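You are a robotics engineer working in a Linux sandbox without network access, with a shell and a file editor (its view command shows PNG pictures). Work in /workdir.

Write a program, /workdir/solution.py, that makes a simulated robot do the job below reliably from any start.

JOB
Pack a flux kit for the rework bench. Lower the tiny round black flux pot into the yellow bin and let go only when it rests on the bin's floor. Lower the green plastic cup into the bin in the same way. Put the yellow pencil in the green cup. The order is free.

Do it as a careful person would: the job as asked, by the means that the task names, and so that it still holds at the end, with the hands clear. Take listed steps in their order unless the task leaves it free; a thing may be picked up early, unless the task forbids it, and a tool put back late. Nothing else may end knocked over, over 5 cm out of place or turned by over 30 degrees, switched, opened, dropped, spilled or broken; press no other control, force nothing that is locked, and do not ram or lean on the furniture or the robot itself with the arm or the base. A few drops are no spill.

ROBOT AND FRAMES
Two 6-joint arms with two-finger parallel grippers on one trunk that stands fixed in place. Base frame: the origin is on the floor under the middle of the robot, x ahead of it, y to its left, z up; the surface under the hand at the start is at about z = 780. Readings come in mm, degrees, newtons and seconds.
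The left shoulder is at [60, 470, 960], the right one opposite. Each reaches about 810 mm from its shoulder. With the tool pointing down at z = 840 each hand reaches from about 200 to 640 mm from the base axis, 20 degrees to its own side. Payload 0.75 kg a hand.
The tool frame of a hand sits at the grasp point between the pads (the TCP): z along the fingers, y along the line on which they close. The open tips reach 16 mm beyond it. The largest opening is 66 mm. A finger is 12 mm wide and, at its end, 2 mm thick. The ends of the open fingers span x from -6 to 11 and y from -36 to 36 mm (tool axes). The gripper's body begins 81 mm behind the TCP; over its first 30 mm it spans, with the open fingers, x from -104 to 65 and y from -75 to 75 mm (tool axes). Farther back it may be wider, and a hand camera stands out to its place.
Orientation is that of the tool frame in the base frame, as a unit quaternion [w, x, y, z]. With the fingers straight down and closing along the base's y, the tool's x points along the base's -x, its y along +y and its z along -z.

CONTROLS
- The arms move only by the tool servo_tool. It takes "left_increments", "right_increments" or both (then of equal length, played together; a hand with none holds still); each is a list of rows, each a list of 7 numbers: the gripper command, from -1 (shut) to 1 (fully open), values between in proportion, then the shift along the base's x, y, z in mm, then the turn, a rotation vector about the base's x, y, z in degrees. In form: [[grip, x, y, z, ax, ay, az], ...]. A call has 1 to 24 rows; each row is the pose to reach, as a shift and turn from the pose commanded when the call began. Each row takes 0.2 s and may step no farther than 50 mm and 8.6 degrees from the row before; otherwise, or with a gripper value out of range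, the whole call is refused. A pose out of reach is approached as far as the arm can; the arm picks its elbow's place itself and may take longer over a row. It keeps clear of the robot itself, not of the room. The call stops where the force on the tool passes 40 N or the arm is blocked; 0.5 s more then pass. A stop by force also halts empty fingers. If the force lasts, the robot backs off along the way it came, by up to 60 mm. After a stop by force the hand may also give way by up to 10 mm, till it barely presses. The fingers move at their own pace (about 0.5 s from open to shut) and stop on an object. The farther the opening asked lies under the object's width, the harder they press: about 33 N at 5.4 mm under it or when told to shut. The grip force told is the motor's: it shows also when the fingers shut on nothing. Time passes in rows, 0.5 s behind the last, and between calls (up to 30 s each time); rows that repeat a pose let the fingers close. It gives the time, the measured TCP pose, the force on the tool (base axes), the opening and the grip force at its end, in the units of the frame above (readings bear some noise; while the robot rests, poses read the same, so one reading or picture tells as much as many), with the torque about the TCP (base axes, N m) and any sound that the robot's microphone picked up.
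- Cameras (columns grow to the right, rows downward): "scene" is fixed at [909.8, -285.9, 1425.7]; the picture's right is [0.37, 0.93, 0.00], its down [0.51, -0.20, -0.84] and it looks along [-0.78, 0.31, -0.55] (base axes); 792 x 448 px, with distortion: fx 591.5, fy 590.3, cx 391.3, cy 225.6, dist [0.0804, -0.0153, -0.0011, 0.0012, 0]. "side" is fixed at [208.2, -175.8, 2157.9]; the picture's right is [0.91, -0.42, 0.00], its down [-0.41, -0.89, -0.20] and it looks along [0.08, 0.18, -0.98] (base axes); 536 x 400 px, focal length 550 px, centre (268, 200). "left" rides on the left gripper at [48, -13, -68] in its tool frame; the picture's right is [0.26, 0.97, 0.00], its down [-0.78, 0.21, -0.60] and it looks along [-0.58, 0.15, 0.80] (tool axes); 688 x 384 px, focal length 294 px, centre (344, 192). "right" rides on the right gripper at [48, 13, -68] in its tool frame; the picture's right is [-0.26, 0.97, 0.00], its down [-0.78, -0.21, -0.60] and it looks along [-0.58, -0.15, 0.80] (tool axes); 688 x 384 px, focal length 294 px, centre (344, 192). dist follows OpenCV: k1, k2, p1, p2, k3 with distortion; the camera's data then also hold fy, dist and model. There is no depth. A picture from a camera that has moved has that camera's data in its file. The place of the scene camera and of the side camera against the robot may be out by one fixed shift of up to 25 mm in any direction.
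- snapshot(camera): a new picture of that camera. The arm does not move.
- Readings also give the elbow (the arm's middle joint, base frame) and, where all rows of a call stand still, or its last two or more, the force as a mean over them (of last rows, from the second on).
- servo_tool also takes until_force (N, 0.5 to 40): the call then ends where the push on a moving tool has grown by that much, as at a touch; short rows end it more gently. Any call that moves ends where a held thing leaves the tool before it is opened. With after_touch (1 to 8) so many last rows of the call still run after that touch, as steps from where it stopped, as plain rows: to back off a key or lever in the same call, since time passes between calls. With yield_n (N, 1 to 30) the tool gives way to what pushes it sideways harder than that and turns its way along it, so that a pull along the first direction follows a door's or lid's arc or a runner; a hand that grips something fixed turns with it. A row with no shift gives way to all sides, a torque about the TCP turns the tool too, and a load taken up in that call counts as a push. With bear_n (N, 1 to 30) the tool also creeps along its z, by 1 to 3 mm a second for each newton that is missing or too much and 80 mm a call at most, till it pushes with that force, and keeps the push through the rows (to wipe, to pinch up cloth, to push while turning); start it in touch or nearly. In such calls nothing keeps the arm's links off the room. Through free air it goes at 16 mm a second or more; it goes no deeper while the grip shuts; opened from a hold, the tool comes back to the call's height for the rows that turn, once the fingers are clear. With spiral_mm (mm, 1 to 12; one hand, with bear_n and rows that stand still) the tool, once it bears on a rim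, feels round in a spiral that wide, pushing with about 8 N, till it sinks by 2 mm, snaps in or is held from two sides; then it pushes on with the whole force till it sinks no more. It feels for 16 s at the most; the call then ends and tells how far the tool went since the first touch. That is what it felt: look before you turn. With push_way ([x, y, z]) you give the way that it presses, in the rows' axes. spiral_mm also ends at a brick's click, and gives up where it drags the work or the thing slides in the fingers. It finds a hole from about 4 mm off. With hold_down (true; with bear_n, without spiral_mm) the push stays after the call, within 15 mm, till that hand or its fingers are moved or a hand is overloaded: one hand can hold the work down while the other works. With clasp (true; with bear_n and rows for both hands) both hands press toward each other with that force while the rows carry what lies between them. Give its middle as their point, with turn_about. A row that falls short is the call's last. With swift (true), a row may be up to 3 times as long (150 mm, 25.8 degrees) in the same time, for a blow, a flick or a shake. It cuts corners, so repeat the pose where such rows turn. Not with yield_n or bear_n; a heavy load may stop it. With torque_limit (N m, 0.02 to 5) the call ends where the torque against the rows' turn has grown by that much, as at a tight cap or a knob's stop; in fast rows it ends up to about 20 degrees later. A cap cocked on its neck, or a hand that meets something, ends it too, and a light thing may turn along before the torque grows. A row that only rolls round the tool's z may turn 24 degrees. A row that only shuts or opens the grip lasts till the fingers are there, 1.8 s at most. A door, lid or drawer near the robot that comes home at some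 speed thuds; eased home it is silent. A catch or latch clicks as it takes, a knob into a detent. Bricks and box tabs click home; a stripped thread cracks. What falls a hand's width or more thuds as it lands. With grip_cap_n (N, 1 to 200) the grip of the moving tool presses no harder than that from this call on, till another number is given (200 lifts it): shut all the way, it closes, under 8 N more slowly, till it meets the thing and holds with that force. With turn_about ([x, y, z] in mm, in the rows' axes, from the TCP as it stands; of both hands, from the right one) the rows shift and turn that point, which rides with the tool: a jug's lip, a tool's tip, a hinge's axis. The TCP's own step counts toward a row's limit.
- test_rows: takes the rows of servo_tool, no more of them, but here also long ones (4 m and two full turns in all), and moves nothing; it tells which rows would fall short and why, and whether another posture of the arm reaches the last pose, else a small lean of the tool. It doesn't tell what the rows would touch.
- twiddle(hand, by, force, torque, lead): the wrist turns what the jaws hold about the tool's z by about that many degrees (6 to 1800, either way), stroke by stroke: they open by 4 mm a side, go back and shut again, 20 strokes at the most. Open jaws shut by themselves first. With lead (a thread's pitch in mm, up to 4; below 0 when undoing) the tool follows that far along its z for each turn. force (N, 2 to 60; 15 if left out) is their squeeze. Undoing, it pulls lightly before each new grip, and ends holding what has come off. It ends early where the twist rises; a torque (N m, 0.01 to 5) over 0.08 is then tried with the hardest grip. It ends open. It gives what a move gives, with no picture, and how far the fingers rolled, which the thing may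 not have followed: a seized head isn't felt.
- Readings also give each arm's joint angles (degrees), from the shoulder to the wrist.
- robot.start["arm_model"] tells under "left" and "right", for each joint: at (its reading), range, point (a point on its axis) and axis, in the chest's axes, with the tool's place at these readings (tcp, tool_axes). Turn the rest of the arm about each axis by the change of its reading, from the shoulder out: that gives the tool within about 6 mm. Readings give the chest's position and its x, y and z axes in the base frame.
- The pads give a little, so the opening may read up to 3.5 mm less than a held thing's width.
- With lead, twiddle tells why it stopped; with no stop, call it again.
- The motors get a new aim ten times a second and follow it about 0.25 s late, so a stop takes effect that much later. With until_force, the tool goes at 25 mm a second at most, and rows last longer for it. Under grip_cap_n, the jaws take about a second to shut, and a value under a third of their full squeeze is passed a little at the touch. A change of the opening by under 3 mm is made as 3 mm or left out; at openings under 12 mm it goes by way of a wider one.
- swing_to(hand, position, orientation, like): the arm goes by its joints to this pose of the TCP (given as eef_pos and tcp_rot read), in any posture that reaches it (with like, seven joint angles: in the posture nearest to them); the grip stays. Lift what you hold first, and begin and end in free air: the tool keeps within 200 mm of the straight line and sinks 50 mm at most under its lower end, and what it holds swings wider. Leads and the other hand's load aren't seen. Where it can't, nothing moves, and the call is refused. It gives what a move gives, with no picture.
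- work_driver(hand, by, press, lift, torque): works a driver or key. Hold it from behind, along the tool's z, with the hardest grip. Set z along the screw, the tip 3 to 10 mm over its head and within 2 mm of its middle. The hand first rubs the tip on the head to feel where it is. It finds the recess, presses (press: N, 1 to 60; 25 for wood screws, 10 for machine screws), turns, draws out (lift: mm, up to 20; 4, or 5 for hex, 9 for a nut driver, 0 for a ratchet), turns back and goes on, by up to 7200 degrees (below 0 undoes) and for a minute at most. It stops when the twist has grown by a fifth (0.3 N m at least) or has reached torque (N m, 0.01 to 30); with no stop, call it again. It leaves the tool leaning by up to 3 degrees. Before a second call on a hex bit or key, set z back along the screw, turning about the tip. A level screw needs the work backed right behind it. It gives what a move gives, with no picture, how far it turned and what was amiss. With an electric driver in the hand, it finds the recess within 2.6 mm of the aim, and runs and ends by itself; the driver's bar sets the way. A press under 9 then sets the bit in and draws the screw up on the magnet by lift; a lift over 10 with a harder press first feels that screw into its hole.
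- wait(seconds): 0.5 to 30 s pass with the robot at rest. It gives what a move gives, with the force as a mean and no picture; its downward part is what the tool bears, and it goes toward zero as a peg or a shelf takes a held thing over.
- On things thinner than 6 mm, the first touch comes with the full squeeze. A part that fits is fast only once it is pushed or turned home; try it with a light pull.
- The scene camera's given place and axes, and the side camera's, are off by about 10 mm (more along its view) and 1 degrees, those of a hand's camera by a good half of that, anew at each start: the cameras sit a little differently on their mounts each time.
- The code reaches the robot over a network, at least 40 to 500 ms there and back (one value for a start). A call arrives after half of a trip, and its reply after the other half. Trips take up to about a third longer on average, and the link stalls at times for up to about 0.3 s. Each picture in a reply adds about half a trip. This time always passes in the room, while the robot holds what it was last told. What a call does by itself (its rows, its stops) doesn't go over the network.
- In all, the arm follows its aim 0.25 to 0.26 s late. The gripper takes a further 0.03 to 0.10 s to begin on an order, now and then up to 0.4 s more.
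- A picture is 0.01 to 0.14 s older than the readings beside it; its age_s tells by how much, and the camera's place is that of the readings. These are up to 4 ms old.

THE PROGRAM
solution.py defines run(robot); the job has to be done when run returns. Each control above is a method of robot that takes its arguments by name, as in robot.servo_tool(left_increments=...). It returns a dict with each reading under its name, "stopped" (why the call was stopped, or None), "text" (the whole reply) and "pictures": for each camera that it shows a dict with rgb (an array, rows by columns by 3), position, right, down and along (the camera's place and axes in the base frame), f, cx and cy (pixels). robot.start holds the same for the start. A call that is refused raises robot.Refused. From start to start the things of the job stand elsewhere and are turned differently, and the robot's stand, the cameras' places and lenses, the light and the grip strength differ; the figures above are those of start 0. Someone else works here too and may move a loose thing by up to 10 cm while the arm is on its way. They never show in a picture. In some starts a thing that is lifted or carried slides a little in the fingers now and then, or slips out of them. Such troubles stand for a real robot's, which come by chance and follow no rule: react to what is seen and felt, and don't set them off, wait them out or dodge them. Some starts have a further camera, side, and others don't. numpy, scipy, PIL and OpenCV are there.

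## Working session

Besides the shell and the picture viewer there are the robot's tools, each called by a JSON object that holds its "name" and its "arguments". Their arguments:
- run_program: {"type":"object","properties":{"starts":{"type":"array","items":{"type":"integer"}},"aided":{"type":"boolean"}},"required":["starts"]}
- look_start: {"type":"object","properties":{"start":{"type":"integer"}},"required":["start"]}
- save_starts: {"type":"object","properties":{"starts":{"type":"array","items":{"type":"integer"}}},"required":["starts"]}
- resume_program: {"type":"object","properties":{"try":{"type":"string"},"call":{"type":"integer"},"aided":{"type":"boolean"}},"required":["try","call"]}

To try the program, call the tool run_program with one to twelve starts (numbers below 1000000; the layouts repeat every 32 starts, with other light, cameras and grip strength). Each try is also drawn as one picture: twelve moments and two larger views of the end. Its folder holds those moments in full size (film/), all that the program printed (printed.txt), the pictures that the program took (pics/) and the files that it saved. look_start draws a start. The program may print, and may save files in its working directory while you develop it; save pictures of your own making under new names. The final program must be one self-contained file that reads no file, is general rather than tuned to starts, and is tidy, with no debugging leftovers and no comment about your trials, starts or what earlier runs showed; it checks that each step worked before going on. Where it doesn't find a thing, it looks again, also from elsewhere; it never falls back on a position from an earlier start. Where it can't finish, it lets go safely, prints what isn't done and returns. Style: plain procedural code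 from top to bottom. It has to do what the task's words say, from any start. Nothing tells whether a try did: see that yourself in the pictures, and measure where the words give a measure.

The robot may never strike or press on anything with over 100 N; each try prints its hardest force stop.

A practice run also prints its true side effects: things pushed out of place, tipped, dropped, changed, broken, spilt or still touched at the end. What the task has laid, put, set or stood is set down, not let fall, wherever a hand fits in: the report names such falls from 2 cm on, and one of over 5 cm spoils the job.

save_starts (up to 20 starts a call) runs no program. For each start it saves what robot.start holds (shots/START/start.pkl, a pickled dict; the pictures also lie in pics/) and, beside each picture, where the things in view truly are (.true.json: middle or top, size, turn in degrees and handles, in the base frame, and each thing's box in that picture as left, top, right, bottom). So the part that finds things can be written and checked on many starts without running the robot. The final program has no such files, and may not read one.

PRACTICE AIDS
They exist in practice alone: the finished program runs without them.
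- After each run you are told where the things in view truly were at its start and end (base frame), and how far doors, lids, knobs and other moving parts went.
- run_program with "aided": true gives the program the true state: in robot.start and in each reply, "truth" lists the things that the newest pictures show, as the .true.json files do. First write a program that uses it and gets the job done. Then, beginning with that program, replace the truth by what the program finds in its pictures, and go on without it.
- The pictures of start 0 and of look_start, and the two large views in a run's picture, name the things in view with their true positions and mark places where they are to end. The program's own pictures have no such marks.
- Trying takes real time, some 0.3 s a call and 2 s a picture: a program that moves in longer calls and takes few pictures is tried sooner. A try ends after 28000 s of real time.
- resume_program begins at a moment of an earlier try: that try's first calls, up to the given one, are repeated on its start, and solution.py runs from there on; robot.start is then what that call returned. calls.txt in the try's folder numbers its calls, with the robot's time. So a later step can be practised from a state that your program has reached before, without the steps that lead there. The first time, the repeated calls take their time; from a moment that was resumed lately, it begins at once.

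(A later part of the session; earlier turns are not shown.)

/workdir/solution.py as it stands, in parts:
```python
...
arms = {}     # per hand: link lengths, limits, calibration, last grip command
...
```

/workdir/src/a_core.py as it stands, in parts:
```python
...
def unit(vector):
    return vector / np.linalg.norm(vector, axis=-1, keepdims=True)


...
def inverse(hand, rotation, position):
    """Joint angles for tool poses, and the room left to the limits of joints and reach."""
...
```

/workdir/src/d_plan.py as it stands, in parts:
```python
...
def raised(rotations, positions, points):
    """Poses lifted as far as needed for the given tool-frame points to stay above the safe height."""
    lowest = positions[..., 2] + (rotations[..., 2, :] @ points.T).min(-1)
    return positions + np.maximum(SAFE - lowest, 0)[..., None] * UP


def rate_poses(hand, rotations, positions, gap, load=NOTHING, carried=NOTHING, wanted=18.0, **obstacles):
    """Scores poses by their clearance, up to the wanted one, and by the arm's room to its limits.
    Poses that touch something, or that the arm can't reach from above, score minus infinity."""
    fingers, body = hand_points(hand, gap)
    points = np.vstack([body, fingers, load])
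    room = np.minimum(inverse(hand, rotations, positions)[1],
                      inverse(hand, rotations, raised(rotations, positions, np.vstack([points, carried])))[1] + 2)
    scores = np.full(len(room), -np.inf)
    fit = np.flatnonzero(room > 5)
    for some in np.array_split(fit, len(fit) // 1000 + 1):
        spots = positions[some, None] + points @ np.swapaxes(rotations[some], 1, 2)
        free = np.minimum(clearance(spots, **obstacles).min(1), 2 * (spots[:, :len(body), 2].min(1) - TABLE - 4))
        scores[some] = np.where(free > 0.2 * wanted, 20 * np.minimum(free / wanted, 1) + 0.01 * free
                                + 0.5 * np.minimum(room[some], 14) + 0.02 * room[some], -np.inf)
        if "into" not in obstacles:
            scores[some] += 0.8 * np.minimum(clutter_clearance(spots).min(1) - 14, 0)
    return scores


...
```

```bash
cd /workdir && python - <<'EOF'
s=open('src/d_plan.py').read()
s=s.replace('''def rate_poses(''','''def within_reach(hand, rotations, positions):
    """Poses drawn in towards the shoulder, at the same height, where the arm would be nearly straight."""
    arm = arms[hand]
    wrist = positions - arm["hand"] * rotations[..., 2] - arm["shoulder"]
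    most = np.sqrt(np.maximum((arm["upper"] + arm["fore"] - 10) ** 2 - wrist[..., 2:] ** 2, 0))
    level = wrist * [1, 1, 0]
    return positions - unit(level) * np.maximum(np.linalg.norm(level, axis=-1, keepdims=True) - most, 0)


def rate_poses(''')
s=s.replace('''    room = np.minimum(inverse(hand, rotations, positions)[1],
                      inverse(hand, rotations, raised(rotations, positions, np.vstack([points, carried])))[1] + 2)
''','''    above = raised(rotations, positions, np.vstack([points, carried]))
    drawn_in = within_reach(hand, rotations, above)
    room = np.minimum(inverse(hand, rotations, positions)[1],
                      inverse(hand, rotations, drawn_in)[1] + 5 - 0.2 * np.linalg.norm(above - drawn_in, axis=1))
''')
open('src/d_plan.py','w').write(s)
EOF
python t14.py | cut -d'|' -f2-
```

```text
 pencil -1 [-85, -50, 0] move 25 [95, -15, 0] [316. 344. 798.] | r (-15, -1) -1 28 | l (-30, 1) 29 23 mv (-30, -1) 19 [275.  67. 881.] 5
 pencil 28 [-124, -50, 0] | r (-40, 1) 28 28 | l (-40, 1) 29 18 mv (-30, 1) 18 [477.  29. 881.] 4
 pencil 28 [-94, -50, 0] | r (-30, 1) 25 27 | l (-40, -1) 28 24 mv (-30, -1) 9 [476.  80. 881.] 4
 pencil 25 [-123, -50, 0] | r (-40, 1) 25 27 | l (-30, 1) 29 10 mv (-15, -1) 23 [294.  35. 881.] 3
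 pencil 24 [-54, -40, 0] | r (-40, 1) 11 23 | l (-40, -1) 29 27 mv (-30, 1) 7 [473. 149. 881.] 3
 pencil 24 [-44, 40, 0] | r (-30, 1) 28 28 | l (-40, 1) 29 19 mv (-30, 1) 16 [439.  73. 881.] 4
 pencil 23 [113, -50, 0] | r (-40, 1) 28 27 | l (-40, 1) 28 23 mv (-30, 1) 18 [477.  16. 881.] 3
 pencil 27 [-128, -50, 0] | r (-40, 1) 25 26 | l (-40, 1) 29 18 mv (-30, -1) 11 [409. 116. 881.] 3
 pencil -1 [-36, -50, 0] move 26 [-36, 0, 0] [471. 277. 796.] | r (-40, 1) 24 25 | l (-40, 1) 29 17 mv (-30, -1) 11 [437.  80. 881.] 4
 pencil 28 [-108, -50, 0] | r (-15, 1) -1 28 | l (-40, 1) 30 20 mv (-30, 1) 18 [324. 109. 881.] 4
 pencil 28 [-145, -50, 0] | r (-30, 1) 28 27 | l (-30, -1) 29 22 mv (-30, -1) 18 [373.  56. 881.] 4
 pencil 24 [-138, -50, 0] | r (-40, 1) 26 20 | l (-15, -1) 29 28 mv (-30, 1) 10 [548.  69. 881.] 4
 pencil 25 [12, -50, 0] | r (-15, -1) -1 28 | l (0, 1) 30 -1 mv (-30, 1) 22 [397.  33. 881.] 4
 pencil 27 [-163, -50, 0] | r (-40, 1) 24 26 | l (-40, 1) 29 15 mv (-15, 1) 20 [317.  89. 881.] 4
 pencil 27 [100, -50, 0] | r (-15, 1) -1 28 | l (-15, 1) 29 27 mv (-30, 1) 7 [473. 149. 881.] 5
 pencil -1 [-2, -50, 0] move 26 [-2, 0, 0] [487. 117. 796.] | r (-30, 1) 24 23 | l (-40, -1) 29 9 mv (-30, -1) 23 [337.  16. 881.] 5
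 pencil 24 [-59, -50, 0] | r (-40, 1) 23 25 | l (-15, 1) 28 25 mv (-30, -1) 4 [386. 216. 881.] 5
 pencil 14 [-31, 40, 0] move 26 [-31, 0, 0] [305. 302. 796.] | r (-15, 1) -1 28 | l (-15, 1) 28 28 mv (0, 1) -1 [ 286. -407.  879.] 6
 pencil -1 [-121, -50, 0] move 24 [59, 0, 0] [540. 203. 796.] | r (-15, -1) -1 28 | l (-40, 1) 30 20 mv (-30, -1) 11 [392. 136. 881.] 5
 pencil 24 [9, -50, 0] | r (-40, 1) 28 27 | l (-30, 1) 29 21 mv (-30, 1) 15 [509.  29. 881.] 3
```

```bash
cd /workdir && ls && wc -l src/*.py && cat src/a_core.py && cat src/b_cam.py
```

```text
a.txt
b.txt
ba.py
ba2.py
cal0.pkl
calA.pkl
calB.pkl
camerr.py
col.pkl
dev.py
devtail.py
fing.pkl
fit1.py
fit2.py
fit3.py
fit4.py
fit5.py
geo.py
head.py
kin.py
lag.py
mont.py
pics
runs
shots
show.py
solution.py
src
start0
summ.py
t1.py
t10.py
t11.py
t12.py
t13.py
t14.py
t15.py
t2.py
t3.py
t4.py
t5.py
t6.py
t7.py
t8.py
t9.py
v
w0.pkl
w1.pkl
w12.pkl
w14.pkl
w16.pkl
w18.pkl
w2.pkl
w5.pkl
w6.pkl
w9.pkl
  118 src/a_core.py
  164 src/b_cam.py
  213 src/c_see.py
  254 src/d_plan.py
   58 src/e_move.py
  807 total
"""Pack a flux kit: flux pot and green cup into the yellow bin, pencil into the cup.

Units are mm and degrees, in the base frame. A pose is a pair (rotation matrix, position).
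"""
import itertools

import cv2
import numpy as np
from scipy.ndimage import map_coordinates, percentile_filter
from scipy.optimize import least_squares, minimize
from scipy.spatial.transform import Rotation

HANDS = ("right", "left")
JOINTS = [0, 1, 3, 4, 5, 6]          # the six real joints among the seven that are read
UP = np.array([0.0, 0.0, 1.0])
TABLE = 780.0
MAX_GAP = 66.0
NOTHING = np.zeros((0, 3))

arms = {}     # per hand: link lengths, limits, calibration, last grip command
state = {}    # the robot and its latest reply
views = []    # every hand-camera picture taken so far
world = {}    # where the things were last seen


# ---------------------------------------------------------------- kinematics

def turn(axis, degrees):
    """Rotation matrices about the x, y or z axis; degrees may be an array."""
    vector = np.radians(np.asarray(degrees, float))[..., None] * np.eye(3)["xyz".index(axis)]
    return Rotation.from_rotvec(vector.reshape(-1, 3)).as_matrix().reshape(vector.shape + (3,))


def facing(yaw, pitch=0.0, roll=0.0):
    """Tool orientation: fingers down, leaning back by pitch about the closing line, turned by yaw."""
    return turn("z", yaw) @ turn("y", pitch) @ turn("x", roll) @ np.diag([-1.0, 1.0, -1.0])


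def unit(vector):
    return vector / np.linalg.norm(vector, axis=-1, keepdims=True)


def heading(degrees):
    return turn("z", degrees)[..., 0]


def read_arm(start, hand):
    model = start["arm_model"][hand]
    point = np.array(model["point"])
    upper = point[3] - point[1]
    return {"sign": model["axis"][0][2],
            "shoulder": point[1] + np.round(start["chest position"]),
            "upper": np.linalg.norm(upper),
            "bend": np.degrees(np.arccos(unit(upper)[2])) - model["at"][1],
            "fore": np.linalg.norm(point[5] - point[3]),
            "hand": np.linalg.norm(model["tcp"] - point[5]),
            "limits": np.array(model["range"])[JOINTS],
            "offsets": np.zeros(6), "mount": np.zeros(6), "grip": 1.0}


def forward(hand, joints):
    """Tool poses for joint angles."""
    arm, q = arms[hand], np.moveaxis(np.asarray(joints, float), -1, 0)
    plane = turn("z", arm["sign"] * q[0])
    upper = plane @ turn("y", q[1] + arm["bend"])
    fore = plane @ turn("y", q[1] + q[2] - 90)
    tool = fore @ turn("x", arm["sign"] * q[3]) @ turn("y", q[4]) @ turn("x", arm["sign"] * q[5]) @ turn("y", 90)
    return tool, (arm["shoulder"] + arm["upper"] * upper[..., 2] + arm["fore"] * fore[..., 0]
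                  + arm["hand"] * tool[..., 2])


def inverse(hand, rotation, position):
    """Joint angles for tool poses, and the room left to the limits of joints and reach."""
    arm = arms[hand]
    wrist = position - arm["hand"] * rotation[..., 2] - arm["shoulder"]
    span, a, b = np.linalg.norm(wrist, axis=-1), arm["upper"], arm["fore"]
    azimuth = np.degrees(np.arctan2(wrist[..., 1], wrist[..., 0]))
    lean = np.degrees(np.arccos(wrist[..., 2] / span)
                      - np.arccos(np.clip((a * a + span ** 2 - b * b) / (2 * a * span), -1, 1)))
    fold = np.degrees(np.arccos(np.clip((span ** 2 - a * a - b * b) / (2 * a * b), -1, 1)))
    fore = turn("z", azimuth) @ turn("y", lean + fold - 90)
    m = np.swapaxes(fore, -1, -2) @ rotation @ turn("y", -90)
    joints = np.stack([arm["sign"] * azimuth, lean - arm["bend"], fold + arm["bend"],
                       arm["sign"] * np.degrees(np.arctan2(m[..., 1, 0], -m[..., 2, 0])),
                       np.degrees(np.arccos(np.clip(m[..., 0, 0], -1, 1))),
                       arm["sign"] * np.degrees(np.arctan2(m[..., 0, 1], m[..., 0, 2]))], -1)
    read = joints - arm["offsets"]
    room = np.minimum(read - arm["limits"][:, 0], arm["limits"][:, 1] - read).min(-1)
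    return joints, np.minimum.reduce([room, joints[..., 4] - 15, (a + b - span) / 2])


def corrected(hand, joints, rotation, position, offsets):
    """Poses reckoned from the motors, moved to where the joints' zero offsets truly put them."""
    told_rotation, told_position = forward(hand, joints)
    true_rotation, true_position = forward(hand, joints + offsets)
    change = true_rotation @ np.swapaxes(told_rotation, -1, -2)
    return change @ rotation, true_position + np.einsum("...ij,...j->...i", change, position - told_position)


def read_joints(hand):
    return np.array(state["reply"][hand + "_joint angles"])[JOINTS]


def read_pose(hand):
    w, x, y, z = state["reply"][hand + "_tcp_rot"]
    return Rotation.from_quat([x, y, z, w]).as_matrix(), np.array(state["reply"][hand + "_eef_pos"])


def tool_pose(hand):
    return corrected(hand, read_joints(hand), *read_pose(hand), arms[hand]["offsets"])


def finger_gap(hand):
    return state["reply"][hand + "_finger_gap"]


def other_hand(hand):
    return HANDS[hand == "right"]


# ---------------------------------------------------------------- hand cameras and self-calibration

# Cross-sections of a finger: z along the tool, its span in x, inner and outer face from the pad plane.
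FINGER = np.array([[16, -2, 8.5, 0, 2], [10, -4, 10, 0, 4], [3, -6.5, 11.5, 0.5, 7], [-3, -8.5, 13, 1, 9.5],
                   [-10, -11, 15, 1, 13], [-18, -15, 18, 1, 18], [-26, -20, 22, 2, 23], [-34, -24, 26, 2, 27],
                   [-46, -29, 29, 3, 29], [-60, -25, 25, 3, 28], [-72, -20, 20, 3, 27]])
# Points on the outline of a fingertip as its camera sees it: x, distance from the pad plane, z.
TIP_OUTLINE = np.array([[x, -0.25, 16] for x in (0.3, 3.3, 6.3)]
                       + [[-1.73 - 0.324 * k, -0.25 + 0.085 * k, 16 - k] for k in (2, 6, 10, 14)]
                       + [[8.28 + 0.217 * k, 0.89 + 0.39 * k, 16 - k] for k in (2, 6, 10, 14)])


def finger_corners(gap, side):
    return np.array([[x, side * (gap / 2 + y), z] for z, x0, x1, y0, y1 in FINGER
                     for x in (x0, x1) for y in (y0, y1)])


def seated(rotation, position, mount):
    return rotation @ Rotation.from_rotvec(mount[:3], degrees=True).as_matrix(), position + rotation @ mount[3:]


def camera_pose(view, calibration=None):
    """True pose of the camera of a view; its columns are the picture's right, down and along."""
    arm = arms[view["hand"]]
    offsets, mount = calibration or (arm["offsets"], arm["mount"])
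    return seated(*corrected(view["hand"], view["joints"], *view["told"], offsets), mount)


def project(view, points):
    """Pixels of base-frame points, and their depths."""
    rotation, position = view["pose"]
    local = (points - position) @ rotation
    return local[..., :2] / np.maximum(local[..., 2:], 5.0) * view["f"] + view["centre"], local[..., 2]


def sample(image, pixels, mode="nearest"):
    return map_coordinates(image, np.moveaxis(pixels, -1, 0)[::-1], order=1, mode=mode)


def outline_mask(view, points, grow=0):
    """Pixels covered by the convex hull of base-frame points."""
    mask = np.zeros(view["rgb"].shape[:2], np.uint8)
    pixels, depth = project(view, points)
    if (depth > 5).any():
        hull = cv2.convexHull(np.round(np.clip(pixels, -6000, 6000) * 8).astype(np.int32))
        cv2.fillConvexPoly(mask, hull, 1, shift=3)
    if grow:
        mask = cv2.dilate(mask, cv2.getStructuringElement(cv2.MORPH_ELLIPSE, (2 * grow + 1,) * 2))
    return mask > 0


def place_view(view, margin=7):
    """Works out where a view was taken from and which of its pixels the fingers leave free."""
    hand = view["hand"]
    view["pose"] = camera_pose(view)
    view["tool"] = rotation, position = corrected(hand, view["joints"], *view["read"], arms[hand]["offsets"])
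    left, right = (outline_mask(view, position + finger_corners(view["gap"], side) @ rotation.T, margin)
                   for side in (-1, 1))
    view["free"] = ~(left | right)


def make_view(hand, picture):
    view = {"hand": hand, "rgb": np.asarray(picture["rgb"], np.uint8), "f": picture["f"],
            "centre": np.array([picture["cx"], picture["cy"]]) - 0.5,
            "told": (np.array([picture["right"], picture["down"], picture["along"]]).T,
                     np.array(picture["position"])),
            "joints": read_joints(hand), "read": read_pose(hand), "gap": finger_gap(hand)}
    place_view(view)
    return view


def match_views(group):
    """Rows of (view, other view, x, y, other x, other y): sight lines to one spot, in camera axes."""
    sift, matcher = cv2.SIFT_create(1500, contrastThreshold=0.012), cv2.BFMatcher()
    spots = []
    for view in group:
        free = cv2.erode(view["free"].astype(np.uint8), np.ones((25, 25), np.uint8))
        keys, notes = sift.detectAndCompute(cv2.cvtColor(view["rgb"], cv2.COLOR_RGB2GRAY), free)
        pixels = np.array([key.pt for key in keys]).reshape(-1, 2) - 0.25
        spots.append(((pixels - view["centre"]) / view["f"], notes))
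    rows = [np.zeros((0, 6))]
    for (i, (here, notes)), (j, (there, others)) in itertools.combinations(enumerate(spots), 2):
        if min(len(here), len(there)) < 12:
            continue
        pairs = np.array([(best.queryIdx, best.trainIdx) for best, second in matcher.knnMatch(notes, others, k=2)
                          if best.distance < 0.75 * second.distance])
        if len(pairs) < 12:
            continue
        a, b = here[pairs[:, 0]], there[pairs[:, 1]]
        _, fits = cv2.findEssentialMat(a, b, np.eye(3), cv2.RANSAC, 0.999, 1.2 / group[i]["f"])
        if fits is not None and fits.sum() >= 10:
            rows.append(np.c_[np.tile([i, j], (len(a), 1)), a, b][fits.ravel() > 0])
    return np.vstack(rows)


def finger_outline(group):
    """Signed distance in pixels from the outline of the fingers, which are dark in all views."""
    red = np.percentile([view["rgb"][..., 0] for view in group], 70, axis=0)
    dark = (red < np.percentile(red, [25, 60]).mean()).astype(np.uint8)
    outside, inside = (cv2.distanceTransform(mask, cv2.DIST_L2, 5) for mask in (1 - dark, dark))
    return cv2.GaussianBlur(outside - inside, (0, 0), 0.8)


def softened(errors, scale):
    """Errors whose squares grow only slowly beyond the scale, so that outliers count little."""
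    return np.sign(errors) * scale * np.sqrt(np.log1p((errors / scale) ** 2))


def calibrate():
    """Fits the joints' zero offsets and the cameras' seats so that the sight lines of all views meet,
    meet on the table where they show it, and the fingertips appear where they are seen.
    Returns the number of matches that bear this out."""
    groups = [[view for view in views if view["hand"] == hand] for hand in HANDS]
    matches = match_views(groups[0] + groups[1])
    if len(matches) < 60:
        return 0
    which = matches[:, :2].astype(int).T
    sights = unit(np.stack([np.c_[matches[:, k:k + 2], np.ones(len(matches))] for k in (2, 4)]))
    stacks = [{"hand": hand, "joints": np.array([view["joints"] for view in group]),
               "told": [np.array([view["told"][k] for view in group]) for k in (0, 1)]}
              for hand, group in zip(HANDS, groups)]
    outlines = [finger_outline(group) for group in groups]
    spread = np.r_[np.tile([2, 0.5, 0.5, 3, 3, 3, 0.4, 0.4, 0.4, 5, 5, 5], 2), 0.5]

    def misses(x):
        poses = [camera_pose(stack, (y[:6], y[6:])) for stack, y in zip(stacks, x[:24].reshape(2, 12))]
        rotation, position = (np.concatenate(part) for part in zip(*poses))
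        (a, b), (p, q) = np.einsum("knij,knj->kni", rotation[which], sights), position[which]
        normal = np.cross(a, b)
        square = np.maximum((normal ** 2).sum(1), 1e-6)
        s, t = ((np.cross(q - p, d) * normal).sum(1) / square for d in (b, a))
        pixel = np.maximum(np.hypot(s, t), 150.0) / views[0]["f"]
        height = (p + s[:, None] * a + q + t[:, None] * b)[:, 2] / 2 - TABLE - x[24]
        return ((q - p) * normal).sum(1) / np.sqrt(square) / pixel, height, np.sqrt(square) / pixel

    def tip_misses(view, outline, mount):
        tips = np.vstack([(TIP_OUTLINE + [0, view["gap"] / 2, 0]) * [1, side, 1] for side in (-1, 1)])
        seat = dict(view, pose=seated(*view["told"], mount))
        return sample(outline, project(seat, view["read"][1] + tips @ view["read"][0].T)[0])

    def residuals(x, flat, scale):
        miss, height, weight = misses(x)
        tips = [tip_misses(group[0], outline, y[6:])
                for group, outline, y in zip(groups, outlines, x[:24].reshape(2, 12))]
        return np.r_[softened(np.r_[miss, (height * weight)[flat]], scale),
                     2 * softened(np.concatenate(tips), 2 * scale), 2 * x / spread]

    x, flat = np.zeros(25), np.zeros(len(matches), bool)
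    for scale, band in ((8, 0), (2, 0), (0.8, 8), (0.6, 3), (0.6, 2), (0.6, 0)):
        x = least_squares(residuals, x, args=(flat, scale), x_scale=spread, ftol=1e-5, max_nfev=25).x
        miss, height, weight = misses(x)
        near = (abs(miss) < 1.5) & (weight > 0.1)
        if band and near.any():
            levels = np.arange(-band, band + 0.1, 0.5) if band > 3 else np.zeros(1)
            level = max(levels, key=lambda z: (abs(height[near] - z) < 2.0).sum())
            flat = near & (abs(height - level) < min(band, 3))
    for hand, y in zip(HANDS, x[:24].reshape(2, 12)):
        arms[hand]["offsets"], arms[hand]["mount"] = y[:6], y[6:]
    state["debug"] = (x, len(matches), flat.sum(), ((which[0] < len(groups[0])) & (which[1] >= len(groups[0])) & (abs(miss) < 1)).sum())
    for view in views:
        place_view(view)
    return int((abs(miss) < 1).sum())
```

```bash
cd /workdir && cat src/c_see.py
```

```text
# ---------------------------------------------------------------- the things and how they are found

# Walls of the bin in its own frame (x0, x1, y0, y1, z0, z1); its low front lies towards -y.
BIN_BOXES = np.array([[-73.5, 73.5, -116, 116, 0, 3], [-73.5, -70, -116, 116, 0, 125], [70, 73.5, -116, 116, 0, 125],
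                      [-73.5, 73.5, 112, 116, 0, 125], [-73.5, 73.5, 100, 116, 110, 125],
                      [-73.5, 73.5, -116, -112, 0, 65], [-73.5, -60, -116, -112, 0, 125],
                      [60, 73.5, -116, -112, 0, 125]], float)
BIN_FLOOR = TABLE + 3
CUP_HEIGHT, CUP_TOP, CUP_FOOT, CUP_FLOOR = 105.0, 34.5, 25.0, 3.0
POT_HEIGHT, POT_RADIUS = 18.0, 10.5
PENCIL_LENGTH, PENCIL_RADIUS = 83.0, 3.7
MAP = np.array([[150.0, -640.0], [760.0, 640.0]])     # the part of the table that the hands work over


def circle(radius, z, count=24):
    return radius * heading(np.arange(count) * 360 / count) + z * UP


SHAPES = {"bin": [np.array(list(itertools.product(*box.reshape(3, 2)))) for box in BIN_BOXES],
          "cup": [np.vstack([circle(CUP_FOOT, 0), circle(CUP_TOP, CUP_HEIGHT)])]}


def placed(points, place):
    """Points of a thing's own frame in the base frame; a place is (x, y, z of its foot, yaw)."""
    return points @ turn("z", place[3]).T + place[:3]


def local(points, place):
    return (points - place[:3]) @ turn("z", place[3])


def tints(view):
    """Per pixel, how much it looks like each thing: for the bin and the cup from -1 (no) to 1 (yes)."""
    if "tints" not in view:
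        red, green, blue = np.moveaxis(cv2.GaussianBlur(view["rgb"].astype(np.float32), (0, 0), 0.7), -1, 0)
        ruddy, sunny = np.log((red + 4) / (green + 4)), np.log((green + 4) / (blue + 4))
        cup = np.clip(np.minimum.reduce([-ruddy / 0.15, (sunny + 0.05) / 0.1, (120 - green) / 20]), -1, 1)
        cup[(cup < 0) & (red < 30)] *= 0.2
        yellow = np.minimum.reduce([(sunny - 1.95 * ruddy - 0.27) / 0.15, (ruddy + 0.15) / 0.1, (red - 40) / 10])
        view["tints"] = {"bin": np.clip(yellow, -1, 1) * (cup < 0), "cup": cup,
                         "warm": np.log((red + 20) / (blue + 20)), "light": np.log(green + 12),
                         "yellow": np.log(np.maximum(green - blue, 0) + 12)}
    return view["tints"]


def unhidden(view, things):
    """The pixels of a view that neither the fingers nor the given things cover."""
    free = view["free"].copy()
    for name in things:
        if name in world:
            free &= ~outline_mask(view, placed(np.vstack(SHAPES[name]), world[name]), 3)
    return free


def table_grid(low, high, z, pitch):
    x, y = np.meshgrid(np.arange(low[0], high[0], pitch), np.arange(low[1], high[1], pitch), indexing="ij")
    return np.dstack([x, y, np.full(x.shape, z)])


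def laid_flat(view, image, free, grid):
    """An image as seen from straight above on a grid, and a weight: 0 where unseen, more where seen from near."""
    pixels, depth = project(view, grid)
    pixels = pixels.astype(np.float32)
    seen = cv2.remap(free.astype(np.float32), pixels, None, cv2.INTER_LINEAR) > 0.99
    sight = view["pose"][1] - grid
    distance = np.linalg.norm(sight, axis=-1)
    weight = seen * (depth > 20) * np.clip(sight[..., 2] / distance, 0, 1) ** 2 * 250 / np.maximum(distance, 150)
    return cv2.remap(image, pixels, None, cv2.INTER_LINEAR, borderMode=cv2.BORDER_REPLICATE), weight


def blur(image, sigma):
    return cv2.GaussianBlur(image.astype(np.float32), (0, 0), sigma)


def coverage(name, place, scenes):
    """How much of a thing's colour its outline at a place takes in, and how much of that outline is in sight."""
    parts = [placed(part, place) for part in SHAPES[name]]
    found = seen = 0.0
    for view, tint, free in scenes:
        mask = np.zeros(tint.shape, np.uint8)
        for part in parts:
            mask |= outline_mask(view, part)
        found += cv2.mean(tint, mask)[0] * cv2.countNonZero(mask)
        seen += cv2.countNonZero(mask & free)
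    return found, seen


def fit_outline(name, place, scenes, step):
    """Moves a place until the thing's outline covers its colour best in all views."""
    free = [0, 1, 3] if name == "bin" else [0, 1]

    def shifted(x):
        return place + x @ np.eye(4)[free]

    simplex = np.vstack([np.zeros(len(free)), step * np.diag([1, 1, 0.5][:len(free)])])
    best = minimize(lambda x: -coverage(name, shifted(x), scenes)[0], simplex[0], method="Nelder-Mead",
                    options={"initial_simplex": simplex, "xatol": step / 30, "fatol": np.inf, "maxfev": 150})
    return shifted(best.x)


def find_vessel(name, group, low, high, foot=TABLE):
    """The place of the bin or the cup within a rectangle of the table, or None."""
    scenes = []
    for view in group:
        free = view["free"] & ((tints(view)["bin"] <= 0) if name == "cup" else True)
        scenes.append((view, tints(view)[name] * free, free.astype(np.uint8)))
    size = {"bin": 40.0, "cup": 10.0}[name]
    total, weights = 0.0, 0.2
    for height in (30, 60, 90):
        grid = table_grid(np.array(low) - 3 * size, np.array(high) + 3 * size, foot + height, 4.0)
        for view, tint, free in scenes:
            flat, weight = laid_flat(view, tint, free, grid)
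            total, weights = total + flat * weight, weights + weight
    votes = blur(total / weights, size / 4)
    x, y = grid[np.unravel_index(votes.argmax(), votes.shape)][:2]
    seeds = [np.array([x, y, foot, yaw]) for yaw in (range(0, 360, 15) if name == "bin" else [0])]
    if name in world:
        seeds.append(np.r_[world[name][:2], foot, world[name][3]])
    place = fit_outline(name, max(seeds, key=lambda seed: coverage(name, seed, scenes)[0]), scenes, 15.0)
    if name == "bin":
        place = max((place, place + [0, 0, 0, 180]), key=lambda seed: coverage(name, seed, scenes)[0])
    place = fit_outline(name, place, scenes, 4.0)
    found, seen = coverage(name, place, scenes)
    state["debug"] = (found / max(seen, 1), seen)
    return place if seen > 1500 and found > 0.45 * seen else None


def standing_out(tint, rank, group, grid, hidden_by):
    """Top views of how a tint differs from its percentile nearby, of that percentile, and of the views' weight."""
    total, around, weights = 0.0, 0.0, 1e-3
    for view in group:
        flat, weight = laid_flat(view, tints(view)[tint], unhidden(view, hidden_by), grid)
        coarse, seen = flat[3::7, 3::7], weight[3::7, 3::7] > 0
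        if seen.any():
            filled = np.where(seen, coarse, blur(coarse * seen, 4) / np.maximum(blur(seen, 4), 1e-4))
            ground = cv2.resize(percentile_filter(filled, rank, size=11), flat.shape[::-1])
            total, around, weights = total + (flat - ground) * weight, around + ground * weight, weights + weight
    return tuple(np.broadcast_to(image, grid.shape[:2]) for image in (total / weights, around / weights, weights))


def blobs(image, level, grid):
    """For each patch above a level: its middle, the direction, length and width of its extent, and its mask."""
    count, labels, stats, _ = cv2.connectedComponentsWithStats((image > level).astype(np.uint8))
    for label in range(1, count):
        if 120 < stats[label, cv2.CC_STAT_AREA] < 1500:
            points = grid[labels == label][:, :2]
            middle = points.mean(0)
            axes = np.linalg.svd(points - middle, full_matrices=False)[2]
            low, high = np.percentile((points - middle) @ axes.T, [0.5, 99.5], axis=0)
            yield middle + (low[0] + high[0]) / 2 * axes[0], axes[0], *(high - low + 1), labels == label


def find_pot(group, low, high, foot=TABLE, hidden_by=("bin", "cup")):
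    """The place of the pot: a small, dark, colourless spot with the table's or the bin's colour round it."""
    grid = table_grid(low, high, foot + POT_HEIGHT / 2, 1.0)
    warm, around, weights = standing_out("warm", 70, group, grid, hidden_by)
    light = standing_out("light", 50, group, grid, hidden_by)[0]
    grey = np.clip(-warm / np.maximum(around, 0.25), -1, 1)
    best, place = 0.3, None
    state["debug"] = []
    for middle, _, length, width, mask in blobs(blur(grey, 1.0), 0.4, grid):
        distance = np.linalg.norm(grid[..., :2] - middle, axis=-1)
        ring = (distance > 19) & (distance < 26) & (weights > 0.05)
        if 16 < width < 27 and length < 40 and ring.sum() > 450 and light[mask].mean() < 0.05:
            score = (grey[distance < 8].mean() - np.percentile(abs(grey[ring]), 65) - 0.01 * (length - width)
                     - 3 * max(0.4 - around[ring].mean(), 0))
            state["debug"].append((middle.round(), round(length), round(width), round(score, 2), round(light[mask].mean(),2), round(around[ring].mean(),2)))
            if score > best:
                best, place = score, np.r_[middle, foot, 0]
    return place


def find_pencil(group, low, high, foot=TABLE, hidden_by=("bin", "cup")):
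    """The place of the pencil, a light yellow stripe of its size; the yaw leads from its blunt end to its point."""
    grid = table_grid(low, high, foot + PENCIL_RADIUS, 1.0)
    yellow = standing_out("yellow", 50, group, grid, hidden_by)[0]
    light = standing_out("light", 50, group, grid, hidden_by)[0]
    best, place = 0.3, None
    state["debug"] = []
    for middle, way, length, width, mask in blobs(blur(yellow, 0.8), 0.33, grid):
        ring = (cv2.dilate(mask.astype(np.uint8), np.ones((21, 21), np.uint8)) > 0) & (blur(mask, 2) < 0.02)
        if abs(length - PENCIL_LENGTH) < 12 and 4 < width < 13 and light[mask].mean() > 0.15:
            score = yellow[mask].mean() - abs(yellow[ring]).mean()
            along = (grid[mask][:, :2] - middle) @ way
            ends = [yellow[mask][sign * along > length / 2 - 8].sum() for sign in (1, -1)]
            way = way if ends[0] < ends[1] else -way
            state["debug"].append((middle.round(), round(length), round(width), round(score, 2), round(min(ends)/max(ends),2)))
            if score > best:
                best, place = score, np.r_[middle, foot, np.degrees(np.arctan2(way[1], way[0]))]
    return place


def map_clutter(group):
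    """Distances over the table from whatever else lies on it; the wider such a thing, the higher it is taken to be."""
    grid = table_grid(*MAP, TABLE, 4.0)
    flats = [laid_flat(view, np.dstack([tints(view)["warm"], tints(view)["light"]]), unhidden(view, SHAPES), grid)
             for view in group]
    colours, weights = (np.array(part) for part in zip(*flats))
    warm, light = np.median(colours[(weights > 0.1) & (abs(grid[..., 0] - 400) < 100)], axis=0)
    wood = (colours[..., 0] > 0.6 * warm) & (colours[..., 1] < light + 0.4)
    other = (weights * wood).sum(0) < 0.22 * weights.sum(0)
    for name, reach in (("pot", (22, 22)), ("pencil", (55, 14))):
        if name in world:
            other &= (abs(local(grid, world[name])[..., :2]) > reach).any(-1)
    other = cv2.morphologyEx(other.astype(np.uint8), cv2.MORPH_CLOSE, np.ones((3, 3), np.uint8))
    other = cv2.medianBlur(other, 3)
    state["clutter"] = []
    for height, core in ((22, 1), (62, 9)):
        mask = cv2.erode(other, np.ones((core, core), np.uint8))
        outside, inside = (cv2.distanceTransform(part, cv2.DIST_L2, 5) for part in (1 - mask, mask))
        state["clutter"].append((TABLE + height, 4 * np.clip(outside - inside, -50, 50)))
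```

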